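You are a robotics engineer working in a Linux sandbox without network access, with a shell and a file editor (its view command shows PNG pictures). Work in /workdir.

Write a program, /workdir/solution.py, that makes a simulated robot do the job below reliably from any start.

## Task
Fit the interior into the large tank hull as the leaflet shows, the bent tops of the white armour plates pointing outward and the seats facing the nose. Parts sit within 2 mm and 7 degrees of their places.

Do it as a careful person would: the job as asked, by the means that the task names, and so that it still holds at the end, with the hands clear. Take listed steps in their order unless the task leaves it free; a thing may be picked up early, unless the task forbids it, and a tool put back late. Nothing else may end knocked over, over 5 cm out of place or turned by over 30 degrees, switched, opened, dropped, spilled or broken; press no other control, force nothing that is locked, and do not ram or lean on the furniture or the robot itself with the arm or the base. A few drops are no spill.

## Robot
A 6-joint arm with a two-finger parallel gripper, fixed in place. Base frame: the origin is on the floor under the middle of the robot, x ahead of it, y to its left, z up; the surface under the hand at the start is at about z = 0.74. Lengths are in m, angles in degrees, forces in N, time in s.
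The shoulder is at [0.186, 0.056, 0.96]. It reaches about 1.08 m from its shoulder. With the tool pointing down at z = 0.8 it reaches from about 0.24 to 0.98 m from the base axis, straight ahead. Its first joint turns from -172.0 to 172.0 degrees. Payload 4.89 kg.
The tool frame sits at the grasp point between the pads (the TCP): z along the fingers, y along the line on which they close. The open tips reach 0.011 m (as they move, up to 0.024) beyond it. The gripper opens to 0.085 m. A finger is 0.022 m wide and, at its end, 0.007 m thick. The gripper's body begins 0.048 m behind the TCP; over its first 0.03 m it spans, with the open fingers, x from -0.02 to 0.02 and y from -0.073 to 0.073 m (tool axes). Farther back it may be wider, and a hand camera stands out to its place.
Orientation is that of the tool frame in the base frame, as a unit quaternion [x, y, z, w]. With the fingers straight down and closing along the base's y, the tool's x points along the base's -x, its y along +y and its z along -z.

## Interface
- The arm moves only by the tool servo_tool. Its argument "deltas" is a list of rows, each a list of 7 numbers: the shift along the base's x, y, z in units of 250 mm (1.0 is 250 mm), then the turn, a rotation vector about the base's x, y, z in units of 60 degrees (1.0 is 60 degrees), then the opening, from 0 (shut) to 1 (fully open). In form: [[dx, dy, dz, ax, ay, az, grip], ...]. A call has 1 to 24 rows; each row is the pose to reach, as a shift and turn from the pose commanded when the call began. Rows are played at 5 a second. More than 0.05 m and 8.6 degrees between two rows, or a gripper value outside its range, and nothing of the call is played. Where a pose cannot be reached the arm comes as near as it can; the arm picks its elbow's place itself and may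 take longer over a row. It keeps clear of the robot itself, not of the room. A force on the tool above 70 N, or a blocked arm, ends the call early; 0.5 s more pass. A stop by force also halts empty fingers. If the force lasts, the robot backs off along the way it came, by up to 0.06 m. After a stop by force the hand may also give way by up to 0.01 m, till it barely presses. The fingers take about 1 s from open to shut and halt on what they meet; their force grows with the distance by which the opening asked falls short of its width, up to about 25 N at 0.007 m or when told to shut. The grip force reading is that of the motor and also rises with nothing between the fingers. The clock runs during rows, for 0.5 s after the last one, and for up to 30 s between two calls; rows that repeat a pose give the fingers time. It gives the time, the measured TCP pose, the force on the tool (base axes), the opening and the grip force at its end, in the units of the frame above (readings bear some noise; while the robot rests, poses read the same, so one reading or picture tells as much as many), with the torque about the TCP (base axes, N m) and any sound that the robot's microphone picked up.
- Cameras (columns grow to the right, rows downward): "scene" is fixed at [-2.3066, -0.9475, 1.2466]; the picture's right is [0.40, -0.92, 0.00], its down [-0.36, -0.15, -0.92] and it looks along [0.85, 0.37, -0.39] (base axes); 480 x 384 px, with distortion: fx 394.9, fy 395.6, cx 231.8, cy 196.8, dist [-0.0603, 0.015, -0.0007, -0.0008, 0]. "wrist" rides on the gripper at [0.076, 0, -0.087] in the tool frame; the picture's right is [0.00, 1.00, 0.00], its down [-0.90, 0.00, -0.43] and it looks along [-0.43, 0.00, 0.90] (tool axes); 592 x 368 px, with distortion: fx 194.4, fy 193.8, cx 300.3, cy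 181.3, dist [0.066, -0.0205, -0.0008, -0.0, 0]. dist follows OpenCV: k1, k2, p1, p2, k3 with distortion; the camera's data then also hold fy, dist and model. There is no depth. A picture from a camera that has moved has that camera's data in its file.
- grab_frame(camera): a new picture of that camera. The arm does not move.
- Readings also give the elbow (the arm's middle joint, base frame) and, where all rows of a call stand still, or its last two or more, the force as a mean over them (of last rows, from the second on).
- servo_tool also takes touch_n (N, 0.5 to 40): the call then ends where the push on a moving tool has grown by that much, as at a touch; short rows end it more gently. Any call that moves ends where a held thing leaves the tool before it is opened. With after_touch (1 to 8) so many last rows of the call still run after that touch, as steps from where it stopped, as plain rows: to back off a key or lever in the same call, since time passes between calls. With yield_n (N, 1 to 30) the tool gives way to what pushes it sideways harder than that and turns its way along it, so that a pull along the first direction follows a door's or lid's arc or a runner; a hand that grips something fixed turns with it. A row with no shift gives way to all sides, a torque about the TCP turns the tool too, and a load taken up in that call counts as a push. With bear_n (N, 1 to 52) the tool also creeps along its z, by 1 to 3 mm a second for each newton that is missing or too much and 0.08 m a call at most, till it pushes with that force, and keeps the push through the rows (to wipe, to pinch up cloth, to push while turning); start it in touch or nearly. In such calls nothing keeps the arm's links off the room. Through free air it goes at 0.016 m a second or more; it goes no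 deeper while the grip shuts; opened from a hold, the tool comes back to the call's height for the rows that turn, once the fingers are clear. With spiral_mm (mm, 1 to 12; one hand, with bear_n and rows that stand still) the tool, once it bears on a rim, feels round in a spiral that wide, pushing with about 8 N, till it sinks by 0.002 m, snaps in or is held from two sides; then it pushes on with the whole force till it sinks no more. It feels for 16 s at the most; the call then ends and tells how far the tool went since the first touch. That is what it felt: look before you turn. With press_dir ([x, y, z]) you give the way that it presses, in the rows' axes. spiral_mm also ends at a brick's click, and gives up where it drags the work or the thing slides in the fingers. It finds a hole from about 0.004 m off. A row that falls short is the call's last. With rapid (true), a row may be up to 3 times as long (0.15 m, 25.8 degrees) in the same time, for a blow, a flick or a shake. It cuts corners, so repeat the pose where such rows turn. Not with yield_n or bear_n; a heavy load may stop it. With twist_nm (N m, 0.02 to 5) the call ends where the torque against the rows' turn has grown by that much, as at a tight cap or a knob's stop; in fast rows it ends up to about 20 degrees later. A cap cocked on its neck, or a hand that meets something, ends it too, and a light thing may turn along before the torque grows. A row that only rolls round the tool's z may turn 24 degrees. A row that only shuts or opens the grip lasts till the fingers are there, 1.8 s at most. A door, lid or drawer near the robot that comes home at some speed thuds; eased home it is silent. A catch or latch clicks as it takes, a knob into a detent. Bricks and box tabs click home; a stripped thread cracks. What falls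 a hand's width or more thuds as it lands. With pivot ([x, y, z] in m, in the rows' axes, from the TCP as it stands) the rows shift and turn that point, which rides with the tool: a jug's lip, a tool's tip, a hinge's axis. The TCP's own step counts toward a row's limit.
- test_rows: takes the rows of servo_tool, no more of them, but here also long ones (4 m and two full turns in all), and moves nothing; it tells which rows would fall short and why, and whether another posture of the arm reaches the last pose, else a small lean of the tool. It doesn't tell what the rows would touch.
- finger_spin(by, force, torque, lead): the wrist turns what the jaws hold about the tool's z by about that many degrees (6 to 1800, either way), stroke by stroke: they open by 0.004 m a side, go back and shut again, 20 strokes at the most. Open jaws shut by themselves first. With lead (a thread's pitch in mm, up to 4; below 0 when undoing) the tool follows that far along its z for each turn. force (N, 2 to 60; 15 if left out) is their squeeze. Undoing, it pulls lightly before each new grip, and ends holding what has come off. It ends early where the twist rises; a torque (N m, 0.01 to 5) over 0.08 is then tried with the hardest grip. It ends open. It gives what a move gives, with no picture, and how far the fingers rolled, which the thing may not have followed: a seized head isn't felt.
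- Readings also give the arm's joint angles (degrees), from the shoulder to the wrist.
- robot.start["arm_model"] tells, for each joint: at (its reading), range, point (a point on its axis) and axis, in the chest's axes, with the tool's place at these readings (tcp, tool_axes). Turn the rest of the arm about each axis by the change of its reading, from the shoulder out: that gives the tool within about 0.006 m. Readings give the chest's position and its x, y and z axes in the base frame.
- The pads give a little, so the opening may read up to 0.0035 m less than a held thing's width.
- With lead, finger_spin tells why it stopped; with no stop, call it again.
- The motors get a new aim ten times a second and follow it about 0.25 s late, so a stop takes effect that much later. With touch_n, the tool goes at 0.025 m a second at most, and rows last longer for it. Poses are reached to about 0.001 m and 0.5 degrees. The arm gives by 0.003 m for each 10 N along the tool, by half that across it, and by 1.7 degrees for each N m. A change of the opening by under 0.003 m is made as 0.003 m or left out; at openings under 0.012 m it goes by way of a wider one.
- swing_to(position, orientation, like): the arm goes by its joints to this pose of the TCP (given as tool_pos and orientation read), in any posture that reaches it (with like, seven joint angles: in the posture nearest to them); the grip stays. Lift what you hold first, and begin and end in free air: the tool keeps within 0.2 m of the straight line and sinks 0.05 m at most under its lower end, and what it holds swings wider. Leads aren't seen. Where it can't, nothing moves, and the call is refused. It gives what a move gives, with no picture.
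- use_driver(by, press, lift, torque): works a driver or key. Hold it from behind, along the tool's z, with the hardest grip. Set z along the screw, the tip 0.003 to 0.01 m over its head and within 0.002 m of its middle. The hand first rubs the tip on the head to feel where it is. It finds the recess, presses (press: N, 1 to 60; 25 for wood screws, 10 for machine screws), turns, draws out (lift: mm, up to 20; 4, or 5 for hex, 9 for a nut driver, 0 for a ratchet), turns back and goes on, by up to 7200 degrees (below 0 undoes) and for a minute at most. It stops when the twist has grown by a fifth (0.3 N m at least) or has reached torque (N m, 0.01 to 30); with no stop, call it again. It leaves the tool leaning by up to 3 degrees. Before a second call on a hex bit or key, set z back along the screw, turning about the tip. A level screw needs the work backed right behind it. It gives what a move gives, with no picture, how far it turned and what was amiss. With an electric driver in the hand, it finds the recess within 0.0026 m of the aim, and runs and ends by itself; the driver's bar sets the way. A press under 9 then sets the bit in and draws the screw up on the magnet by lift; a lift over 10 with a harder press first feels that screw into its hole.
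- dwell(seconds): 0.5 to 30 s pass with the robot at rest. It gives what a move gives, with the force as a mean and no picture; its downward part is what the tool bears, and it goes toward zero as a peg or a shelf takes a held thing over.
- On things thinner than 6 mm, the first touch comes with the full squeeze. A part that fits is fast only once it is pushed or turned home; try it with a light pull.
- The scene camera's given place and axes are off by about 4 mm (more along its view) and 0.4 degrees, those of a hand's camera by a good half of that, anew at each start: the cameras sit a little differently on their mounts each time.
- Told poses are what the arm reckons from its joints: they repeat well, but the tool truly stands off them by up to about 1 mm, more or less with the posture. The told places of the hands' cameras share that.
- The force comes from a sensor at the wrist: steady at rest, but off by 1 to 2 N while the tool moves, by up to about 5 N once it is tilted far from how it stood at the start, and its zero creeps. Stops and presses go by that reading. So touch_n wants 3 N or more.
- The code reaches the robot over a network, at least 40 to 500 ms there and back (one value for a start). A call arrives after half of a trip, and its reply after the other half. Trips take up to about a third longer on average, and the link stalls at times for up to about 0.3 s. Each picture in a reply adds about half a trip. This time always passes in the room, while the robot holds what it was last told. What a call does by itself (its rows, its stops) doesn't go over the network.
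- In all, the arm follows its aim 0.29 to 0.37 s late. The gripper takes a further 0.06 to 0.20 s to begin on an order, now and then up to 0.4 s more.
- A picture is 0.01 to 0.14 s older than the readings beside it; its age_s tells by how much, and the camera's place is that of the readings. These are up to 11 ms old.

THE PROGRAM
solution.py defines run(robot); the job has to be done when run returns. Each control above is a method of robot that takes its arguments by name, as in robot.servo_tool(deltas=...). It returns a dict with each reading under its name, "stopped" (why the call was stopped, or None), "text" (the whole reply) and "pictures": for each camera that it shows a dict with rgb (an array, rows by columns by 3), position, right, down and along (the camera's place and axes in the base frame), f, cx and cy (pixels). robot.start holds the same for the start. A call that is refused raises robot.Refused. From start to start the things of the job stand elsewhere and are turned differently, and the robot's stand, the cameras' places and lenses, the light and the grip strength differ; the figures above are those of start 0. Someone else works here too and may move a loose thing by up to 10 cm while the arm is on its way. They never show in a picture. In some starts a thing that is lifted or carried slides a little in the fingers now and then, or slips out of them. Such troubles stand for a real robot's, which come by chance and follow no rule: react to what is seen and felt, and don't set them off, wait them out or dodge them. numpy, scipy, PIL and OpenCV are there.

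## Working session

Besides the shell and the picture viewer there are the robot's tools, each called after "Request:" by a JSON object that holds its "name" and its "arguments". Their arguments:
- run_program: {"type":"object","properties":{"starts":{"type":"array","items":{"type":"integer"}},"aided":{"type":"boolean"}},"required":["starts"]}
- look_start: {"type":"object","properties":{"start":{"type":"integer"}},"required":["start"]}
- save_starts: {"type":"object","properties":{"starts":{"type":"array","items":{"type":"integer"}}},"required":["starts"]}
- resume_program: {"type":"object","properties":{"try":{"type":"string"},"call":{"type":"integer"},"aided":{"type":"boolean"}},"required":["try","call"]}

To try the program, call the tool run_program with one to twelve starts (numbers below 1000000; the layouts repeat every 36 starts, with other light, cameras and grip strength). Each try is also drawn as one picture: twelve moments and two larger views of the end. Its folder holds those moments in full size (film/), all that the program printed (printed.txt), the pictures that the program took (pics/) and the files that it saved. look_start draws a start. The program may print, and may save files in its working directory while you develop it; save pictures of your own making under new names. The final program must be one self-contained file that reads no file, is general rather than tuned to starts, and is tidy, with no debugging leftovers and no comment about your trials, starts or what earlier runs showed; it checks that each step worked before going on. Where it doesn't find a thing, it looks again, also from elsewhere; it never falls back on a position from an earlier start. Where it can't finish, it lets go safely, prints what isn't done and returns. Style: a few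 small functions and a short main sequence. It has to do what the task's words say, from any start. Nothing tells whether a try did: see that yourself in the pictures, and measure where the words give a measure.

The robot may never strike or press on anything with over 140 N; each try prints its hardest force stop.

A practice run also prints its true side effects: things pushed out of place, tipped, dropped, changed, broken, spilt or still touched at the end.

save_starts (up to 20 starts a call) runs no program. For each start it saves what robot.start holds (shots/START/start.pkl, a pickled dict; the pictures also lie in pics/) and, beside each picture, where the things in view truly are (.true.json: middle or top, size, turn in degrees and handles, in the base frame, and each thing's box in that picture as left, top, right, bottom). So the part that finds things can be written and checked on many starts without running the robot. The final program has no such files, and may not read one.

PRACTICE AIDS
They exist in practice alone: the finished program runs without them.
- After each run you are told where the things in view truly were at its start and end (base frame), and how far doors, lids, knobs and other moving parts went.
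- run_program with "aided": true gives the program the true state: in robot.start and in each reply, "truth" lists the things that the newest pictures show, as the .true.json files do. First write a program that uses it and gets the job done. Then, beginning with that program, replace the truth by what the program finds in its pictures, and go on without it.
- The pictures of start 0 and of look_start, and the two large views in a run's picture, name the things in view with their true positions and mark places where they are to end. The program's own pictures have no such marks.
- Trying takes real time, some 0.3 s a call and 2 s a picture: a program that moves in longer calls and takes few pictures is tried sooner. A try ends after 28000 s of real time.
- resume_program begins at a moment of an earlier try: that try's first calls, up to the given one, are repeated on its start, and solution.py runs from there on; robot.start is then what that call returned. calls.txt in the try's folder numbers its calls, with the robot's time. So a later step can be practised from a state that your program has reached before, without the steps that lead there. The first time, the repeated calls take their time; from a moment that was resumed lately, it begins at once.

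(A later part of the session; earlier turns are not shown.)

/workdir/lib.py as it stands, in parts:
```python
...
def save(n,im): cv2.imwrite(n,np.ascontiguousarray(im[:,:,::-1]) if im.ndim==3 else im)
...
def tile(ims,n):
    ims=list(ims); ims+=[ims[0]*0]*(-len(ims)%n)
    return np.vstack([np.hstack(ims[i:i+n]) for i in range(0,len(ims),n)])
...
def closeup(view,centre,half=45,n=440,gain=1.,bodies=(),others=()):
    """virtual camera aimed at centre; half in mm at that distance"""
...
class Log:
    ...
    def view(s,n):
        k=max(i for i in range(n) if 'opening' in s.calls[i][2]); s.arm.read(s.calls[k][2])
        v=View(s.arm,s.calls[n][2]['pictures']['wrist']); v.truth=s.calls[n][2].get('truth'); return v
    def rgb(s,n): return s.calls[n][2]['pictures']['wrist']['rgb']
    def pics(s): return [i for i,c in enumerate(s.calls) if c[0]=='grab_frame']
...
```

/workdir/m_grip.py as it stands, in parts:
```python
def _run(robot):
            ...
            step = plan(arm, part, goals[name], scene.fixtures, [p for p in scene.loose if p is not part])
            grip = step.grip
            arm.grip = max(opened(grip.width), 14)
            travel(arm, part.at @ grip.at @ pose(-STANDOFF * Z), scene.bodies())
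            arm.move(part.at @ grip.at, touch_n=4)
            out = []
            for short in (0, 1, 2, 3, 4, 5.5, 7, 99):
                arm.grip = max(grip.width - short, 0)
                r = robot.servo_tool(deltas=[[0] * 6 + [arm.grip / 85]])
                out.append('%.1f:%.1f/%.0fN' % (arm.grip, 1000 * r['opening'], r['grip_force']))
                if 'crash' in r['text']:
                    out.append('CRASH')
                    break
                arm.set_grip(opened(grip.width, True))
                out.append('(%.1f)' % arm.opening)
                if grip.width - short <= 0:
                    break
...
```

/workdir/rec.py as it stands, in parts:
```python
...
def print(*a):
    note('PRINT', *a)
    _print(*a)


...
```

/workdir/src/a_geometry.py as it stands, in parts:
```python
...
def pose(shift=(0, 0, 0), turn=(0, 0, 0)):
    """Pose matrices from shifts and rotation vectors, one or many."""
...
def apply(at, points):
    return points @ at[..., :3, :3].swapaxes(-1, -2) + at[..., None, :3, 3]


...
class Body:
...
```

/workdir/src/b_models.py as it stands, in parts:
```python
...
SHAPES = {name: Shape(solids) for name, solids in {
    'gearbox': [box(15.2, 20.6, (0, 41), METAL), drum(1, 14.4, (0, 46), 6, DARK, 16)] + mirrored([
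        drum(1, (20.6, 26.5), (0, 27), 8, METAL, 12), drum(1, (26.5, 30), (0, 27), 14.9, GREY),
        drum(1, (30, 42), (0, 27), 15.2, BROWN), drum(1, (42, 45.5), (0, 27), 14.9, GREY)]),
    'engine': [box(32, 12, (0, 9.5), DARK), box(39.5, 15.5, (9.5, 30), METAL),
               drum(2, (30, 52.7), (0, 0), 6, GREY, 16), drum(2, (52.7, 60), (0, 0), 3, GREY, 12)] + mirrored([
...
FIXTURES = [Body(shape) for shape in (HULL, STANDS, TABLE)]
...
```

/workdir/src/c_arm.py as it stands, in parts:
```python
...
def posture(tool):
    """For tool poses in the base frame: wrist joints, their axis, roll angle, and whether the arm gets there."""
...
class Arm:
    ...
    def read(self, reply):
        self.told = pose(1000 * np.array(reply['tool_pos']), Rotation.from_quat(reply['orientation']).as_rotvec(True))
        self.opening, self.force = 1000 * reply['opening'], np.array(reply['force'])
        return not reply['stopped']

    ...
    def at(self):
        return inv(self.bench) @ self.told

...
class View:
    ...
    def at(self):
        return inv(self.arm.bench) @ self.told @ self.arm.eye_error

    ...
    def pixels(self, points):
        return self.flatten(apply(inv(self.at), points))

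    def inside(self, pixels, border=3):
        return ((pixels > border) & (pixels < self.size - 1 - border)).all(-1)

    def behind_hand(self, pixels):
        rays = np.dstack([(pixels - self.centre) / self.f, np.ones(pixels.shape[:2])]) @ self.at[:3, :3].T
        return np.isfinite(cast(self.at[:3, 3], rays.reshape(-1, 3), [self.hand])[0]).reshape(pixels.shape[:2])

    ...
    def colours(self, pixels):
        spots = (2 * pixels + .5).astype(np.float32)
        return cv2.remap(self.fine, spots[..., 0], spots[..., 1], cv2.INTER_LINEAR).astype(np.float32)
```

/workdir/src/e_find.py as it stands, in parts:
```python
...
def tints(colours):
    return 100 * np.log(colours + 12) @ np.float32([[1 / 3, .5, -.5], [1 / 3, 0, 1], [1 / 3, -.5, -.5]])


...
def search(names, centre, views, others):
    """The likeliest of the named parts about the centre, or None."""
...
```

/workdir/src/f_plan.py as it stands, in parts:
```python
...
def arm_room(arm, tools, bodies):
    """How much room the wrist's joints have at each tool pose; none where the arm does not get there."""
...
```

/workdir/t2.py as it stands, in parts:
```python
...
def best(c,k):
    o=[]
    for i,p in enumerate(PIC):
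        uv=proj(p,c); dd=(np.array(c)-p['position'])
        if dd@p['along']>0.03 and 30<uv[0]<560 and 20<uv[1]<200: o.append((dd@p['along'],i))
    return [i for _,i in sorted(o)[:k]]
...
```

```bash
cd /workdir; cat > t.py <<'E'
from lib import *
L=Log('012_start4')
for n in (126,129): print(L.calls[n][2]['text'].replace('\n',' | ')[:520])
arm=L.arm; arm.read(L.calls[126][2]); d=np.array(L.calls[128][1]['deltas']) if L.calls[128][0]=='servo_tool' else None
print([ (c[0],len(c[1].get('deltas',[]))) for c in L.calls[126:131]])
arm.read(L.calls[128][2]); print(L.calls[128][2]['text'].replace('\n',' | ')[:420]); d=np.array(L.calls[129][1]['deltas'])
T=pose(d[:,:3]*250+arm.told[:3,3],d[:,3:6]*60); T[:,:3,:3]=T[:,:3,:3]@arm.told[:3,:3]
c,w,l,r,g=posture(T)
for i in range(len(T)): print(i+1,(inv(arm.bench)@T[i])[:3,3].round(),apply(inv(arm.bench),w[i:i+1])[0].round(),r[i].round(),g[i],l[i])
save('v/a.png',tile([L.rgb(108),L.rgb(142),L.rgb(144),L.rgb(52)],2))
M=Log('012_start7'); print(M.calls[-2][2]['text'][:300], len(M.pics()))
E
python3 t.py
```

```text
time_s: 292.8 | tool_pos: [0.7489, -0.2109, 0.7856] | orientation: [0.63, 0.632, 0.317, -0.322] | force: [1.6, -4.1, 0.6] | torque: [0.32, 0.15, 0.07] | opening: 0.0811 | grip_force: 0.1 | joint angles: [-40.1, 59.6, 0.0, 57.7, 75.8, 52.3, 34.9] | elbow: [0.345, -0.231, 1.175] | joints allow a turn about the tool's z of: [140.0, -210.0] | chest position: [0.0001, 0.0, 0.9601] | chest axes: [[1.0, 0.0, 0.0], [0.0, 1.0, 0.0], [0.0, 0.0, 1.0]]
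time_s: 303.1 | tool_pos: [0.7481, -0.1124, 0.7996] | orientation: [0.621, -0.621, 0.339, 0.338] | force: [-2.1, 0.6, -0.7] | torque: [-0.21, -0.12, 0.33] | opening: 0.0839 | grip_force: 0.1 | joint angles: [-3.6, 51.6, 0.0, 89.2, 146.5, 147.0, -96.8] | elbow: [0.393, -0.014, 1.2241] | joints allow a turn about the tool's z of: [130.0, 0.0] | the wrist leant on something, up to 29 N | chest position: [-0.0001, -0.0001, 0.9601] | chest axes: [[1.0, 0.0, 0.0002], [0.0, 1.0, 0.0001], [-0.0002, -0.0001, 1.0]] | stops s
[('servo_tool', 7), ('grab_frame', 0), ('servo_tool', 24), ('servo_tool', 14), ('servo_tool', 10)]
time_s: 299.6 | tool_pos: [0.7483, -0.1445, 0.828] | orientation: [-0.298, 0.939, -0.162, -0.055] | force: [-0.4, 1.2, -0.3] | torque: [-0.2, -0.05, 0.04] | opening: 0.0839 | grip_force: 0.1 | joint angles: [-16.3, 39.6, 0.0, 88.2, 133.2, 109.0, -52.5] | elbow: [0.3219, -0.0689, 1.287] | joints allow a turn about the tool's z of: [220.0, -120.0] | chest position: [0.0001, 0.0, 0.9601] | chest axes: [[1.0, 0.0001, 0.0
1 [-480. -150.   81.] [-499. -304.  292.] 57.0 True [-0.96  0.26 -0.11]
2 [-482. -153.   81.] [-509. -315.  285.] 61.0 True [-0.97  0.23 -0.11]
3 [-484. -155.   81.] [-518. -325.  277.] 65.0 True [-0.97  0.21 -0.12]
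4 [-486. -157.   81.] [-528. -335.  268.] 70.0 True [-0.97  0.19 -0.12]
5 [-489. -160.   81.] [-537. -345.  259.] 74.0 True [-0.98  0.17 -0.13]
6 [-491. -162.   81.] [-545. -354.  250.] 78.0 True [-0.98  0.14 -0.12]
7 [-493. -164.   81.] [-554. -363.  239.] 82.0 True [-0.98  0.12 -0.12]
8 [-495. -166.   81.] [-561. -372.  229.] 87.0 True [-0.99  0.1  -0.12]
9 [-498. -169.   81.] [-569. -380.  218.] 91.0 True [-0.99  0.09 -0.11]
10 [-500. -171.   81.] [-576. -388.  206.] 95.0 True [-0.99  0.07 -0.1 ]
11 [-501. -172.   81.] [-579. -391.  202.] 97.0 True [-0.99  0.06 -0.1 ]
12 [-501. -172.   68.] [-579. -391.  190.] 97.0 True [-0.99  0.06 -0.1 ]
13 [-501. -172.   44.] [-579. -391.  165.] 97.0 True [-0.99  0.06 -0.1 ]
14 [-501. -172.   34.] [-579. -391.  155.] 97.0 True [-0.99  0.06 -0.1 ]
time_s: 61.5
tool_pos: [0.5601, -0.5223, 0.8855]
orientation: [0.88, -0.368, 0.276, 0.115]
force: [2.5, -0.2, 0.3]
mean force: [2.32, 0.23, 0.72]
torque: [0.07, 0.25, -0.13]
opening: 0.0851
grip_force: 0.0
joint angles: [-59.7, 32.0, 0.0, 106.2, 172.1, 81.8, 168.1]
elbow: [0.1788, -0.1911, 1.321]
jo 11
```

View /workdir/v/a.png

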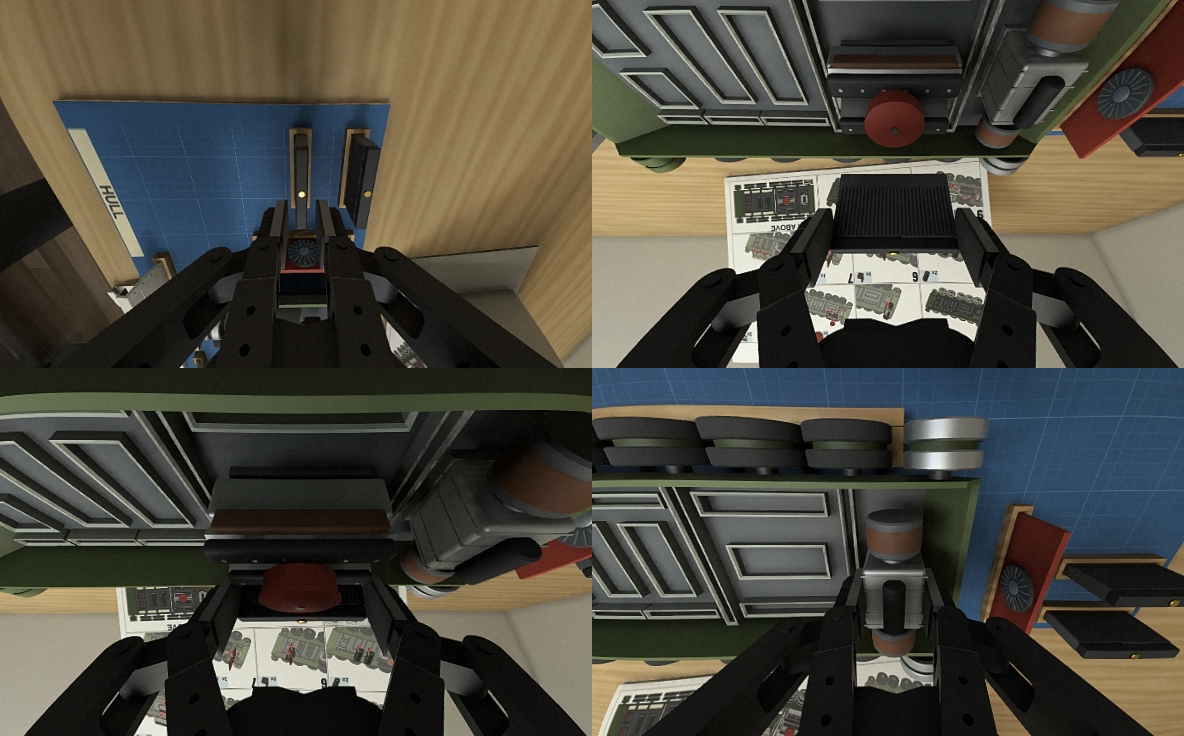

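```bash
cd /workdir; cat > t.py <<'E'
from lib import *
ims=[]
for r in ('012_start4','012_start11'):
    L=Log(r); views=[L.view(n) for n in L.pics()[:17]]
    g=np.stack(np.meshgrid(np.arange(-1000,1100,2.5),np.arange(700,-500,-2.5)),-1); P=np.dstack([g,np.full(g.shape[:2],-8.)])
    im=np.zeros(g.shape[:2]+(3,),np.uint8); best=np.full(g.shape[:2],1e6)
    for v in views[5:]:
        px=v.pixels(P); d=norm(P-v.at[:3,3],axis=-1)+1e6*(~v.inside(px)|(apply(inv(v.at),P)[...,2]<20))+1e6*v.behind_hand(px)
        k=d<best; im[k]=v.colours(px)[k]; best[k]=d[k]
    for x in range(-1000,1100,100):
        for y in range(-500,700,100): cv2.circle(im,(int((x+1000)/2.5),int((700-y)/2.5)),2 if x and y else 4,(255,0,0),-1)
    ims.append(im)
save('v/a.png',tile(ims,2))
E
python3 t.py
```

```text
(no output)
```

View /workdir/v/a.png

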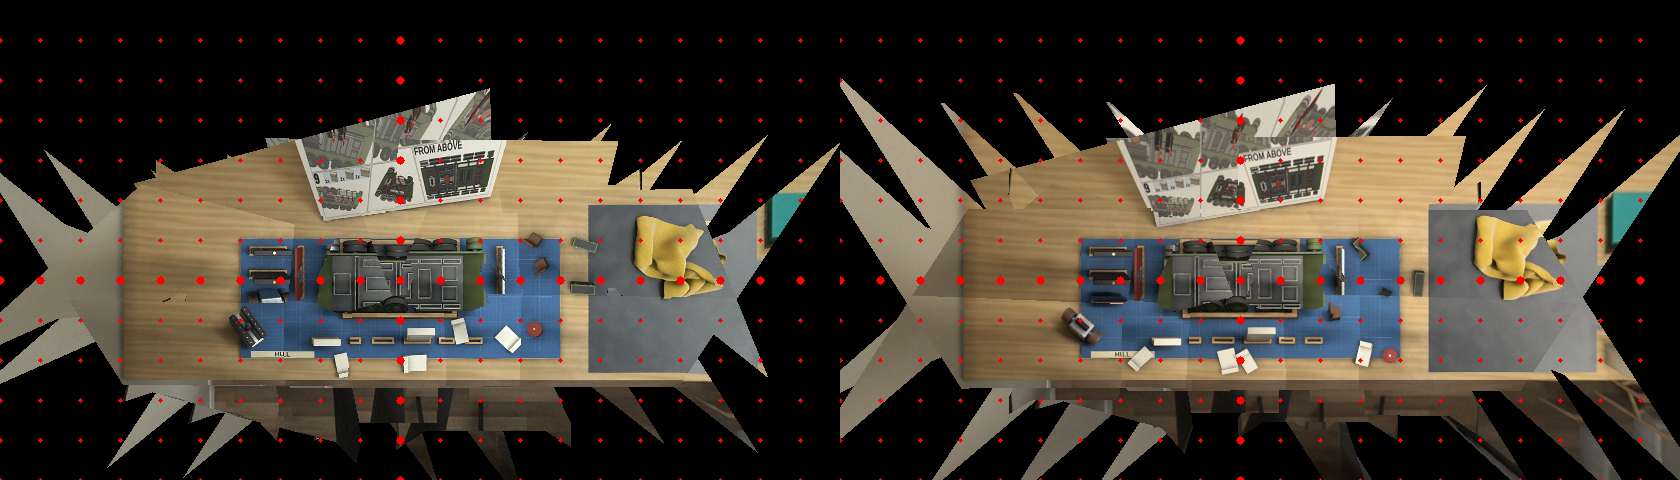

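View /workdir/shots/4/pics/000_scene.png

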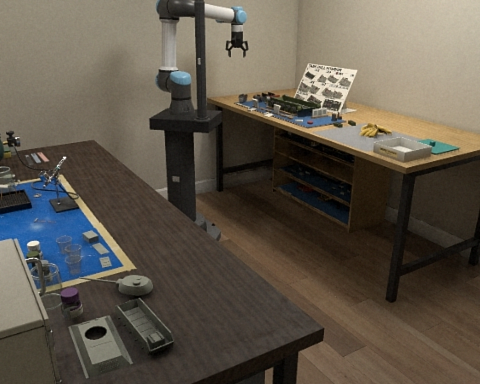

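```bash
cd /workdir; cat > t.py <<'E'
from lib import *
import re
for r in ('012_start4','012_start11','010_start11','011_start7'):
    L=Log(r); seen=set()
    for n,c in enumerate(L.calls):
        t=c[2].get('text','')
        m=re.search(r"z of: \[(.*), (.*)\]",t); j=re.search(r"joint angles: \[(.*)\]",t)
        if m:
            J=eval(j[1]); key=(round(J[5]/10),round(J[6]/20))
            if (float(m[1])-float(m[2])<330 or abs(J[5]-90)>35) and key not in seen: print(r,n,J,m[1],m[2]); seen.add(key)
print(L.calls[0][2]['arm_model'])
L=Log('012_start7'); arm=L.arm; arm.read(L.calls[-2][2]); print(arm.at[:3,3],posture(arm.told)[3:], arm_room(arm,arm.at[None],FIXTURES))
E
python3 t.py
```

```text
012_start4 119 (-38.6, 54.9, 0.0, 61.3, 73.4, 49.4, 35.0) 140.0 -210.0
012_start4 129 (-3.6, 51.6, 0.0, 89.2, 146.5, 147.0, -96.8) 130.0 0.0
011_start7 44 (-101.5, 47.9, 0.0, 108.2, 195.7, 46.5, 140.2) 30.0 -310.0
{'at': [-56.66, -17.91, 0.0, 112.45, 94.52, 90.05, -56.61], 'range': [[-170.0, 170.0], [-95.0, 112.0], [0.0, 0.0], [2.0, 164.0], [-66.0, 273.0], [-170.0, 170.0], [-175.0, 175.0]], 'point': [[0.06, 0.0, 0.0], [0.1753, 0.0758, 0.0], [0.1753, 0.0758, 0.0], [-0.006, 0.113, 0.4044], [0.2088, -0.2134, 0.3734], [0.3149, -0.1436, 0.3734], [0.3697, -0.2272, 0.2734]], 'axis': [[0.0, 0.0, 1.0], [0.8354, 0.5496, 0.0], [0.0, 0.0, 0.0], [0.8354, 0.5496, 0.0], [-0.8354, -0.5496, 0.0], [-0.5496, 0.8354, 0.0004], [-0.001, -0.0002, -1.0]], 'slides': [False, False, False, False, False, False, False], 'tcp': [0.3696, -0.2272, 0.1313], 'tool_axes': [[-1.0, 0.0009, 0.001], [0.0009, 1.0, -0.0002], [-0.001, -0.0002, -1.0]]}
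[-127.12   36.07  137.68] (np.float64(-168.17650053126636), np.False_) [-99.]
```

```bash
cd /workdir; cat > t.py <<'E'
from lib import *
L=Log('012_start4')
for n in (103,105,108):
    v=L.view(n); p=v.pixels(np.array([[[-335,21.4,55.3],[-335,75,55.3]]])); print((tints(v.colours(p))-L.arm.cast_of_light).round().tolist())
ims=[closeup(L.view(n),(-335,21,45),45,400,1.5,[Body(SHAPES['radiator'],pose((-335,21.3,0)))],FIXTURES) for n in (103,105,108)]
ims+=[closeup(L.view(52),(-58,10,33),22,400,1.3)]
save('v/a.png',tile(ims,4))
E
python3 t.py
```

```text
[[[-25.0, 56.0, 23.0], [-41.0, 58.0, 25.0]]]
[[[-39.0, 54.0, 23.0], [41.0, 37.0, 20.0]]]
[[[60.0, 19.0, 11.0], [5.0, 51.0, 23.0]]]
```

View /workdir/v/a.png

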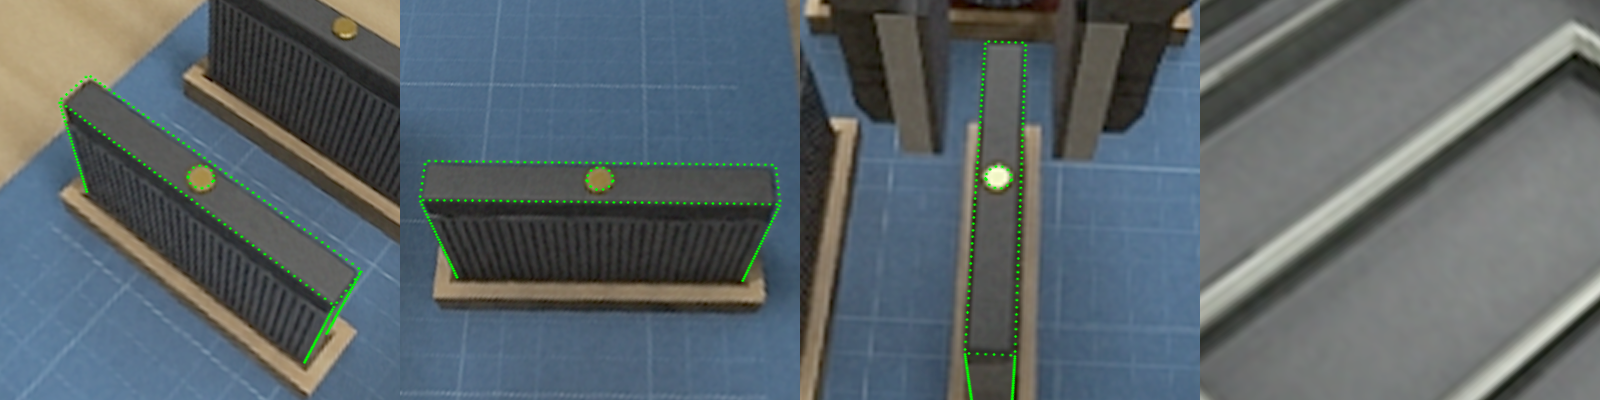

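```bash
cd /workdir && ls && wc -l src/*.py && cat src/a_geometry.py src/b_models.py src/c_arm.py
```

```text
ba.py
cal0.npy
cal6.pkl
dev.py
fs.py
lab.py
lay.py
leaf.py
lib.py
m_grip.py
m_survey.py
m_touch.py
o1.txt
o2.txt
paints.pkl
pics
rec.py
runs
shots
solution.py
src
start0
t.py
t2.py
t3.py
tf.py
tp.py
util.py
v
  232 src/a_geometry.py
   97 src/b_models.py
  131 src/c_arm.py
  165 src/d_edges.py
  213 src/e_find.py
  203 src/f_plan.py
  255 src/g_do.py
 1296 total
"""Fits the interior into the tank hull in the order of the leaflet.

Lengths are in mm and angles in degrees. Places are given in the bench frame:
its origin is on the mat under the hull's middle, x points to the nose, z up.
"""
from collections import Counter, namedtuple
from functools import lru_cache
from itertools import product

import cv2
import numpy as np
from numpy.linalg import inv, norm
from scipy.spatial import ConvexHull
from scipy.spatial.transform import Rotation

X, Y, Z = np.eye(3)
DEBUG = {}  #D
note = lambda *a: None  #D


class Trouble(Exception):
    """A step did not work."""


# ---------------------------------------------------------------- geometry

def pose(shift=(0, 0, 0), turn=(0, 0, 0)):
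    """Pose matrices from shifts and rotation vectors, one or many."""
    shift, turn = np.broadcast_arrays(np.asarray(shift, float), np.asarray(turn, float))
    out = np.zeros(shift.shape[:-1] + (4, 4))
    out[..., :3, :3] = Rotation.from_rotvec(np.radians(turn).reshape(-1, 3)).as_matrix().reshape(*turn.shape, 3)
    out[..., :3, 3], out[..., 3, 3] = shift, 1
    return out


def apply(at, points):
    return points @ at[..., :3, :3].swapaxes(-1, -2) + at[..., None, :3, 3]


def rotvec(at):
    return np.degrees(Rotation.from_matrix(at[..., :3, :3]).as_rotvec())


def nudged(at, shift, turn=(0, 0, 0), about=(0, 0, 0)):
    """The pose, shifted and turned along the outer axes about one of its own points."""
    pivot = at[:3, :3] @ about + at[:3, 3]
    return pose(pivot + shift, turn) @ pose(-pivot) @ at


def unit(v):
    return v / np.maximum(norm(v, axis=-1, keepdims=True), 1e-9)


def angle(a, b):
    return np.degrees(np.arccos(np.clip((unit(a) * unit(b)).sum(-1), -1, 1)))


def sphere(count):
    height, turn = np.linspace(-1, 1, 2 * count + 1)[1::2], 2.39996 * np.arange(count)
    return np.array([np.sqrt(1 - height ** 2) * np.cos(turn), np.sqrt(1 - height ** 2) * np.sin(turn), height]).T


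BEARINGS = sphere(200)


class Solid:
    """A convex piece of one paint."""

    def __init__(self, corners, paint):
        corners = np.asarray(corners, float)
        hull = ConvexHull(corners)
        self.paint, self.corners, self.volume = paint, corners[hull.vertices], hull.volume
        self.lo, self.hi = corners.min(0), corners.max(0)
        planes, face = np.unique(hull.equations.round(5) + 0., axis=0, return_inverse=True)
        self.normals, self.offsets = planes[:, :3], -planes[:, 3]
        self.triangles = corners[hull.simplices], self.normals[face]
        self.edges = [(*corners[np.delete(hull.simplices[i], k)], *self.normals[face[[i, j]]])
                      for i, near in enumerate(hull.neighbors) for k, j in enumerate(near)
                      if i < j and face[i] != face[j]]

    def gap(self, points):
        return (points @ self.normals.T - self.offsets).max(-1)


def span(value):
    return (-value, value) if np.isscalar(value) else value


def box(x, y, z, paint, bevel=0):
    """A box from three ranges; a single number is a half width."""
    corners = np.array(list(product(span(x), span(y), span(z))), float)
    inward = np.sign(corners.mean(0) - corners) * bevel
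    return Solid(np.vstack([corners + inward * (1 - axis) for axis in (X, Y, Z)]), paint)


def prism(axis, length, outline, paint):
    return Solid([np.insert(np.array(p, float), axis, end) for p in outline for end in span(length)], paint)


def drum(axis, length, middle, radius, paint, sides=24):
    turn = np.arange(sides) * 2 * np.pi / sides
    return prism(axis, length, middle + radius * np.c_[np.cos(turn), np.sin(turn)], paint)


def mirrored(solids, axis=1):
    return solids + [Solid(s.corners * (1 - 2 * np.eye(3)[axis]), s.paint) for s in solids]


class Shape:
    """A rigid union of solids."""

    def __init__(self, solids):
        self.solids = solids
        self.corners = np.vstack([s.corners for s in solids])
        self.lo, self.hi = self.corners.min(0), self.corners.max(0)
        self.middle = (self.lo + self.hi) / 2
        self.radius = norm(self.corners - self.middle, axis=1).max()
        self.centre = np.average([s.corners.mean(0) for s in solids], 0, [s.volume for s in solids])

    def gap(self, points):
        return np.min([s.gap(points) for s in self.solids], 0)

    @lru_cache(None)
    def outline(self, step):
        """Points on the edges: place, direction, the normals of both faces, paint."""
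        rows, paints = [], []
        for solid in self.solids:
            for a, b, left, right in solid.edges:
                count = max(1, round(norm(b - a) / step))
                rows += [(a + (b - a) * (k + .5) / count, unit(b - a), left, right) for k in range(count)]
                paints += [solid.paint] * count
        rows = np.array(rows)
        bare = np.all([self.gap(rows[:, 0] + .05 * unit(a * rows[:, 2] + b * rows[:, 3])) > 0
                       for a, b in ((1, 1), (1, -.3), (-.3, 1))], 0)
        return (*rows[bare].swapaxes(0, 1), np.array(paints)[bare])

    @lru_cache(None)
    def skin(self, step):
        """Points on the surface, about a step apart: place, normal times area, paint."""
        rows, paints = [], []
        for solid in self.solids:
            corners, normals = solid.triangles
            for normal in solid.normals:
                face = corners[normals @ normal > .99999]
                sides = (face - np.roll(face, 1, 1)).reshape(-1, 3)
                u = unit(np.cross(normal, np.eye(3)[np.abs(normal).argmin()])) if len(sides) else X
                axes = np.array([u, np.cross(normal, u)])
                flat = face.reshape(-1, 3) @ axes.T
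                count = np.maximum(1, np.round(np.ptp(flat, axis=0) / step)).astype(int)
                cell = np.ptp(flat, axis=0) / count
                grid = (flat.min(0) + (np.argwhere(np.ones(count)) + .5) * cell) @ axes + face[0, 0] @ normal * normal
                grid = grid[solid.gap(grid) < .01]
                rows += [(point, normal * cell.prod()) for point in grid]
                paints += [solid.paint] * len(grid)
        rows = np.array(rows)
        bare = self.gap(rows[:, 0] + .05 * unit(rows[:, 1])) > 0
        return rows[bare, 0], rows[bare, 1], np.array(paints)[bare]

    @lru_cache(None)
    def exposure(self, step):
        """Which points of the skin can be seen from each of the BEARINGS."""
        points = self.skin(step)[0]
        eyes = self.middle + 300 * BEARINGS
        return np.array([(1 - cast(eye, points - eye, [Body(self)])[0]) * 300 < .3 for eye in eyes])

    @lru_cache(None)
    def rests(self, tilt=0):
        """The turns in which it lies still on a flat top, even if that is tilted so much."""
        faces, sides = ConvexHull(self.corners - self.centre).equations, []

        def lands(down):
            return faces[(down @ faces[:, :3].T / -faces[:, 3]).argmax(-1), :3]

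        for down in (-Z, X, -X, Y, -Y, Z):
            for _ in range(6):
                down = lands(down)
            tilted = down + np.tan(np.radians(tilt)) * unit(np.cross(BEARINGS, down))
            if all(angle(down, side) > 15 for side in sides) and angle(lands(tilted), down).max() < 1:
                sides.append(down)
        return np.array([pose(turn=unit(np.cross(down + 1e-6 * Y, -Z)) * angle(down, -Z)) for down in sides])


class Body:
    def __init__(self, shape, at=np.eye(4)):
        self.shape, self.at = shape, at

    @property
    def middle(self):
        return self.at[:3, :3] @ self.shape.middle + self.at[:3, 3]


def gap(points, bodies, reach=15, hollow=()):
    """Each point's distance from the nearest body, up to reach; solids of the hollow paints don't count."""
    flat = points.reshape(-1, 3)
    out = np.full(len(flat), float(reach))
    lo, hi = flat.min(0) - reach, flat.max(0) + reach
    for body in bodies:
        corners = apply(body.at, body.shape.corners)
        low, high = corners.min(0), corners.max(0)
        if (low > hi).any() or (high < lo).any():
            continue
        near = np.flatnonzero(((flat > low - reach) & (flat < high + reach)).all(1))
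        local = apply(inv(body.at), flat[near])
        for solid in (solid for solid in body.shape.solids if solid.paint not in hollow):
            k = np.flatnonzero(((local > solid.lo - reach) & (local < solid.hi + reach)).all(1))
            out[near[k]] = np.minimum(out[near[k]], solid.gap(local[k]))
    return out.reshape(points.shape[:-1])


def cast(origin, rays, bodies):
    """How far along each ray the first body lies, in ray lengths, and its paint there."""
    depth, paint = np.full(len(rays), np.inf), np.zeros(len(rays), int)
    heading = unit(rays)

    def towards(headings, offset, radius):
        return np.flatnonzero(headings @ offset > np.sqrt(max(offset @ offset - radius ** 2, 0))
                              - 1e9 * (norm(offset) < radius))

    for body in bodies:
        near = towards(heading, body.middle - origin, body.shape.radius)
        if not len(near):
            continue
        start = (origin - body.at[:3, 3]) @ body.at[:3, :3]
        local, local_heading = rays[near] @ body.at[:3, :3], heading[near] @ body.at[:3, :3]
        for solid in body.shape.solids:
            k = towards(local_heading, (solid.lo + solid.hi) / 2 - start, norm(solid.hi - solid.lo) / 2)
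            slope = solid.normals @ local[k].T + 1e-12
            cross = (solid.offsets - solid.normals @ start)[:, None] / slope
            enter = np.where(slope < 0, cross, 0).max(0)
            hit = (enter > 0) & (enter < np.where(slope > 0, cross, np.inf).min(0)) & (enter < depth[near[k]])
            depth[near[k[hit]]], paint[near[k[hit]]] = enter[hit], solid.paint
    return depth, paint


# ---------------------------------------------------------------- what the things look like

ANY, WHITE, RED, BROWN, OLIVE, DARK, METAL, GREY, MAT, WOOD, TAPE, RACK, GREEN, TYRE, RIM, FLOOR, SIDE, HAND = range(18)

# Lightness, warmth and greenness of each paint against the mean of mat and table, then their spreads.
PAINTS = {WHITE: (20, 9, -2, 50, 3, 1.3), RED: (-69, 48, -32, 40, 6, 4), BROWN: (-48, 30, -9, 32, 5, 2.2),
          OLIVE: (-80, 17, 14, 32, 9, 4.5), DARK: (-74, 6, -5, 36, 4.5, 2.5), METAL: (-16, 4, -3, 55, 14, 5),
          GREY: (-48, 6, -2, 30, 4, 3), MAT: (-35, -26, -2, 45, 4, 1.8), WOOD: (10, 27, 2, 28, 3, 1.6),
          TAPE: (35, 15, 1, 25, 2.5, 1.3), RACK: (-25, 27, 1, 50, 5, 2.5), GREEN: (-76, 18, 16, 45, 4, 4),
          TYRE: (-80, 9, 1, 40, 5, 7), RIM: (-25, 6, -2, 35, 2.5, 2.5), FLOOR: (-30, 4, -4, 25, 2, 1.5)}


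def plate(half):
    return [box(half, 2, (0, 56), WHITE), box(half, (2, 10.8), (54.2, 56), WHITE),
            box(half, (9.2, 10.8), (45.4, 54.2), WHITE)]


SHAPES = {name: Shape(solids) for name, solids in {
    'gearbox': [box(15.2, 20.6, (0, 41), METAL), drum(1, 14.4, (0, 46), 6, DARK, 16)] + mirrored([
        drum(1, (20.6, 26.5), (0, 27), 8, METAL, 12), drum(1, (26.5, 30), (0, 27), 14.9, GREY),
        drum(1, (30, 42), (0, 27), 15.2, BROWN), drum(1, (42, 45.5), (0, 27), 14.9, GREY)]),
    'engine': [box(32, 12, (0, 9.5), DARK), box(39.5, 15.5, (9.5, 30), METAL),
               drum(2, (30, 52.7), (0, 0), 6, GREY, 16), drum(2, (52.7, 60), (0, 0), 3, GREY, 12)] + mirrored([
        prism(0, 35, [(3, 30), (16, 30), (21, 44), (8.2, 46)], METAL),
        box(35.7, (8.3, 19.7), (44.5, 50.8), DARK, 1.2), box(32.6, (17, 22.9), (33.8, 42.2), BROWN)]),
    'air cleaner': [drum(2, (0, 10), (0, 0), 16, RED, 32), drum(2, (10, 11), (0, 0), 17, RED, 32),
                    drum(2, (11, 13.6), (0, 0), 2.4, METAL, 6)],
    'radiator': [box(38, 4.8, (0, 53.7), DARK), drum(2, (53.7, 55.3), (0, 0), 2.8, ANY, 12)],
    'locker': [box(11, 28, (0, 20.5), OLIVE), box(8.6, 25, (20.5, 20.9), GREY)],
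    'seat': [box(13, 13, (0, 12), DARK), box((-13, -11.8), 10.8, (12, 40), DARK),
             box((-8, 13), 12.1, (12, 18.2), BROWN, 1.1), box((-11.8, -6.2), 12.8, (17.5, 44), BROWN, 1.1)],
    'fan bulkhead': [box(2, 56, (0, 54), RED), drum(0, 4.4, (0, 31.7), 18.5, GREY)],
    'engine bulkhead': [box(2, 56, (0, 54), WHITE), box(2.3, (-16, 16), (12, 47), GREY)]
    + mirrored([box(2.3, (22, 50), (18, 46), GREY)]),
    'long plate': plate(26), 'medium plate': plate(20), 'short plate': plate(15)}.items()}

FLOOR_Z = 29

# Sockets in the hull, in the leaflet's order: part, x, y, turn, the foot's half sizes, the rim's height.
SOCKETS = [('gearbox', -143, 0, 0, 15, 20, 5), ('engine', -58, 0, 0, 32, 12, 5),
           *[('radiator', -58, y, 0, 38, 5, 7) for y in (44, -44)],
           *[('locker', x, 0, 0, 11, 28, 5) for x in (28, 70)],
           *[('seat', 122, y, 0, 13, 13, 5) for y in (21, -21)],
           ('engine bulkhead', -6, 0, 0, 2, 52, 8), ('fan bulkhead', -112, 0, 0, 2, 52, 8),
           *[(name + ' plate', x, y, turn, half, 2, 8) for y, turn in ((46, 0), (-46, 180))
             for name, x, half in (('long', 30, 26), ('medium', 83, 20), ('short', 126, 15))]]

# Wooden racks on the mat: part, x, y, the foot's half sizes.
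RACKS = [('long plate', -190, -153, 26, 2), ('short plate', -112, -153, 15, 2), ('medium plate', -40, -153, 20, 2),
         ('long plate', 40, -153, 26, 2), ('medium plate', 115, -153, 20, 2), ('short plate', 185, -153, 15, 2),
         ('radiator', -335, 21, 38, 5), ('radiator', -335, 75, 38, 5),
         ('fan bulkhead', -245, 25, 2, 56), ('engine bulkhead', 245, 25, 2, 56)]


def block(x, y, half_x, half_y, wall, z, paint):
    return box((x - half_x - wall, x + half_x + wall), (y - half_y - wall, y + half_y + wall), z, paint)


RIMS = [block(x, y, a, b, 2.6, (FLOOR_Z, FLOOR_Z + h), RIM) for _, x, y, _, a, b, h in SOCKETS]
HULL = Shape([*RIMS, box((-163, 146), 59, (25, FLOOR_Z), FLOOR),
              prism(1, 59, [(-163, 29), (-163, 25), (-185, 53), (-180, 53)], GREEN),
              prism(1, 59, [(146, 29), (146, 25), (158, 25), (190, 53), (182, 53)], GREEN)] + mirrored([
    prism(1, (58.8, 62), [(-163, 25), (158, 25), (190, 53), (176, 66), (-178, 66), (-185, 53)], GREEN),
    drum(1, (67, 89), (-167, 49), 19, METAL, 16), drum(1, (67, 87), (168, 51), 15, GREEN, 16),
    *[drum(1, (67, 89), (x, 26), 26, TYRE, 16) for x in (-116, -62, -8, 56, 112)]]))
STANDS = Shape([block(x, y, a, b, 5.6, (0, 10), RACK) for _, x, y, a, b in RACKS]
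               + mirrored([box(150, (89.5, 99.5), (0, 10), RACK)]))
TABLE = Shape([box((-700, 468), (-245, 600), (-40, -8), WOOD), box((468, 900), (-245, 600), (-40, -8), SIDE),
               box(400, (-195, 105), (-8, -.5), RACK), box(399.5, (-194.5, 104.5), (-.5, 0), MAT),
               box((-385, -215), (-194, -179), (0, .1), TAPE)])
FIXTURES = [Body(shape) for shape in (HULL, STANDS, TABLE)]
SHEET = Shape([prism(0, 211, [(0, 0), (8, 0), (152, 264), (160, 264)], WHITE)])
LEAFLET = Shape([prism(0, 217, [(-6, 0), (-6, 8), (150, 272), (205, 272), (205, 0)], ANY)])

# The hand, in the tool frame.
DOWN = pose(turn=180 * X)
MOUNT = pose((75.65, 0, -86.15)) @ pose(turn=-25.48 * Y) @ pose(turn=90 * Z)


def tip(opening):
    """How far the finger tips stand beyond the tool's point."""
    return np.sqrt(57.5 ** 2 - (opening / 2 - 5.6) ** 2) - 33


@lru_cache(None)
def hand_shape(opening):
    y, z = opening / 2, tip(opening)
    return Shape(mirrored([
        box(11, (y, y + 7.5), (z - 38, z), HAND),
        prism(0, 8, [(y + 7, z - 3), (y + 11, z - 12), (y + 14, z - 38), (y + 7, z - 38)], HAND),
        prism(0, 14, [(y + 1, z - 37), (y + 9, z - 33), (y + 31, z - 47), (y + 31, z - 56), (y + 1, z - 50)], HAND),
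        prism(0, 19.5, [(y + 1, z - 42), (y + 10, z - 39), (y + 31, z - 52), (67, -70), (67, -95), (6, -80)], HAND)]) + [
        Solid([(x * a, y * b, h) for x, y, h in ((31, 14, -59.5), (38, 38, -76), (38, 38, -290))
               for a in (-1, 1) for b in (-1, 1)], HAND),
        box((38, 98), 20, (-122, -76), HAND)])


# ---------------------------------------------------------------- the arm and its camera

SHOULDER, UPPER_ARM, FOREARM, SIDESTEP, WRIST_LINK, TOOL_LENGTH = np.array([60, 0, 960]), 425, 392, 134, 100, 242


def posture(tool):
    """For tool poses in the base frame: wrist joints, their axis, roll angle, and whether the arm gets there."""
    along = tool[..., :3, 2]
    centre = tool[..., :3, 3] - TOOL_LENGTH * along - SHOULDER
    distance = np.maximum(norm(centre[..., :2], axis=-1), SIDESTEP)
    swing = np.arctan2(centre[..., 1], centre[..., 0]) - np.arcsin(SIDESTEP / distance)
    out = np.stack([np.cos(swing), np.sin(swing), 0 * swing], -1)
    side = np.cross(Z, out)
    link = unit(np.cross(side, along))
    wrist = centre + WRIST_LINK * link
    forward, stretch = (wrist * out).sum(-1), np.hypot((wrist * out).sum(-1), wrist[..., 2])
    roll = np.degrees(np.arctan2((link * tool[..., :3, 1]).sum(-1), (link * tool[..., :3, 0]).sum(-1)))
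    good = ((stretch < UPPER_ARM + FOREARM - 8) & (stretch > 230) & (forward > 120)
            & (np.abs(angle(side, along) - 90) < 68) & (np.abs(roll) < 168))
    return centre + SHOULDER, wrist + SHOULDER, link, roll, good


def between(start, end, share):
    """Tool poses in the base frame on a straight line, rolling the way that the last joint allows."""
    rolls = posture(np.array([start, end]))[3]
    lean = unit(np.cross(start[:3, 2], end[:3, 2])) * angle(start[:3, 2], end[:3, 2])
    path = pose(start[:3, 3] + np.outer(share, end[:3, 3] - start[:3, 3]), np.outer(share, lean))
    path[:, :3, :3] = path[:, :3, :3] @ start[:3, :3]
    return path @ pose(turn=np.outer(posture(path)[3] - rolls[0] - share * (rolls[1] - rolls[0]), Z))


class Arm:
    def __init__(self, robot):
        self.robot, self.bench, self.eye_error, self.grip = robot, np.eye(4), np.eye(4), 85
        self.cast_of_light = np.zeros(3)
        self.read(robot.start)

    def read(self, reply):
        self.told = pose(1000 * np.array(reply['tool_pos']), Rotation.from_quat(reply['orientation']).as_rotvec(True))
        self.opening, self.force = 1000 * reply['opening'], np.array(reply['force'])
        return not reply['stopped']

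    @property
    def at(self):
        return inv(self.bench) @ self.told

    def reaches(self, tool):
        return posture(self.bench @ tool)[4]

    def play(self, path, **options):
        """Sends base-frame poses as rows; false if the arm was stopped."""
        for first in range(0, len(path), 24):
            rows = path[first:first + 24]
            deltas = np.c_[(rows[:, :3, 3] - self.told[:3, 3]) / 250, rotvec(rows @ inv(self.told)) / 60,
                           np.full(len(rows), np.clip(self.grip / 85, 0, 1))]
            if not self.read(self.robot.servo_tool(deltas=deltas.tolist(), **options)):
                return False
        return True

    def move(self, *goals, step=45, turn_step=8., **options):
        """Goes through the goals in straight lines, slowing down at each."""
        path, start = [], self.told
        for goal in goals:
            end = self.bench @ goal
            fine = between(start, end, np.linspace(0, 1, 21))
            size = 20 * max(norm(np.diff(fine[:, :3, 3], axis=0), axis=1).max() / step,
                            norm(rotvec(fine[1:] @ inv(fine[:-1])), axis=1).max() / turn_step)
            strides = np.r_[.5, np.ones(int(np.ceil(max(size - .9, 0)))), .4]
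            path, start = path + list(between(start, end, strides.cumsum() / strides.sum())), end
        return self.play(np.array(path), **options)

    def set_grip(self, opening):
        self.grip = opening
        self.play(self.told[None])

    def picture(self):
        view = View(self, self.robot.grab_frame(camera='wrist')['pictures']['wrist'])
        self.told = view.told @ inv(MOUNT)
        return view


@lru_cache(None)
def straightening(f, fy, cx, cy, dist, size):
    lens = np.array([[f, 0, cx], [0, fy, cy], [0, 0, 1]])
    fine = np.array([[2 * f, 0, 2 * cx + .5], [0, 2 * f, 2 * cy + .5], [0, 0, 1]])
    return cv2.initUndistortRectifyMap(lens, np.array(dist), None, fine, (2 * size[1], 2 * size[0]), cv2.CV_32FC1)


class View:
    """A wrist picture, freed of distortion and enlarged twice for finding edges."""

    def __init__(self, arm, picture):
        self.arm, self.opening = arm, arm.opening
        self.f, self.centre = picture['f'], np.array([picture['cx'], picture['cy']])
        self.size = np.array(picture['rgb'].shape[1::-1])
        maps = straightening(self.f, picture['fy'], *self.centre, tuple(picture['dist']), picture['rgb'].shape)
        self.fine = cv2.remap(picture['rgb'], *maps, cv2.INTER_CUBIC, borderMode=cv2.BORDER_REPLICATE)
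        axes = np.array([picture[name] for name in ('right', 'down', 'along')]).T
        self.told = pose(1000 * np.array(picture['position']), Rotation.from_matrix(axes).as_rotvec(True))

    @property
    def at(self):
        return inv(self.arm.bench) @ self.told @ self.arm.eye_error

    @property
    def hand(self):
        return Body(hand_shape(round(self.opening)), inv(self.arm.bench) @ self.told @ inv(MOUNT))

    def flatten(self, local):
        return local[..., :2] / np.maximum(local[..., 2:], 1) * self.f + self.centre

    def pixels(self, points):
        return self.flatten(apply(inv(self.at), points))

    def inside(self, pixels, border=3):
        return ((pixels > border) & (pixels < self.size - 1 - border)).all(-1)

    def behind_hand(self, pixels):
        rays = np.dstack([(pixels - self.centre) / self.f, np.ones(pixels.shape[:2])]) @ self.at[:3, :3].T
        return np.isfinite(cast(self.at[:3, 3], rays.reshape(-1, 3), [self.hand])[0]).reshape(pixels.shape[:2])

    def sees(self, points, bodies):
        eye = self.at[:3, 3]
        reach = cast(eye, points - eye, [*bodies, self.hand])[0]
        return self.inside(self.pixels(points)) & ((1 - reach) * norm(points - eye, axis=1) < .5)

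    def colours(self, pixels):
        spots = (2 * pixels + .5).astype(np.float32)
        return cv2.remap(self.fine, spots[..., 0], spots[..., 1], cv2.INTER_LINEAR).astype(np.float32)
```

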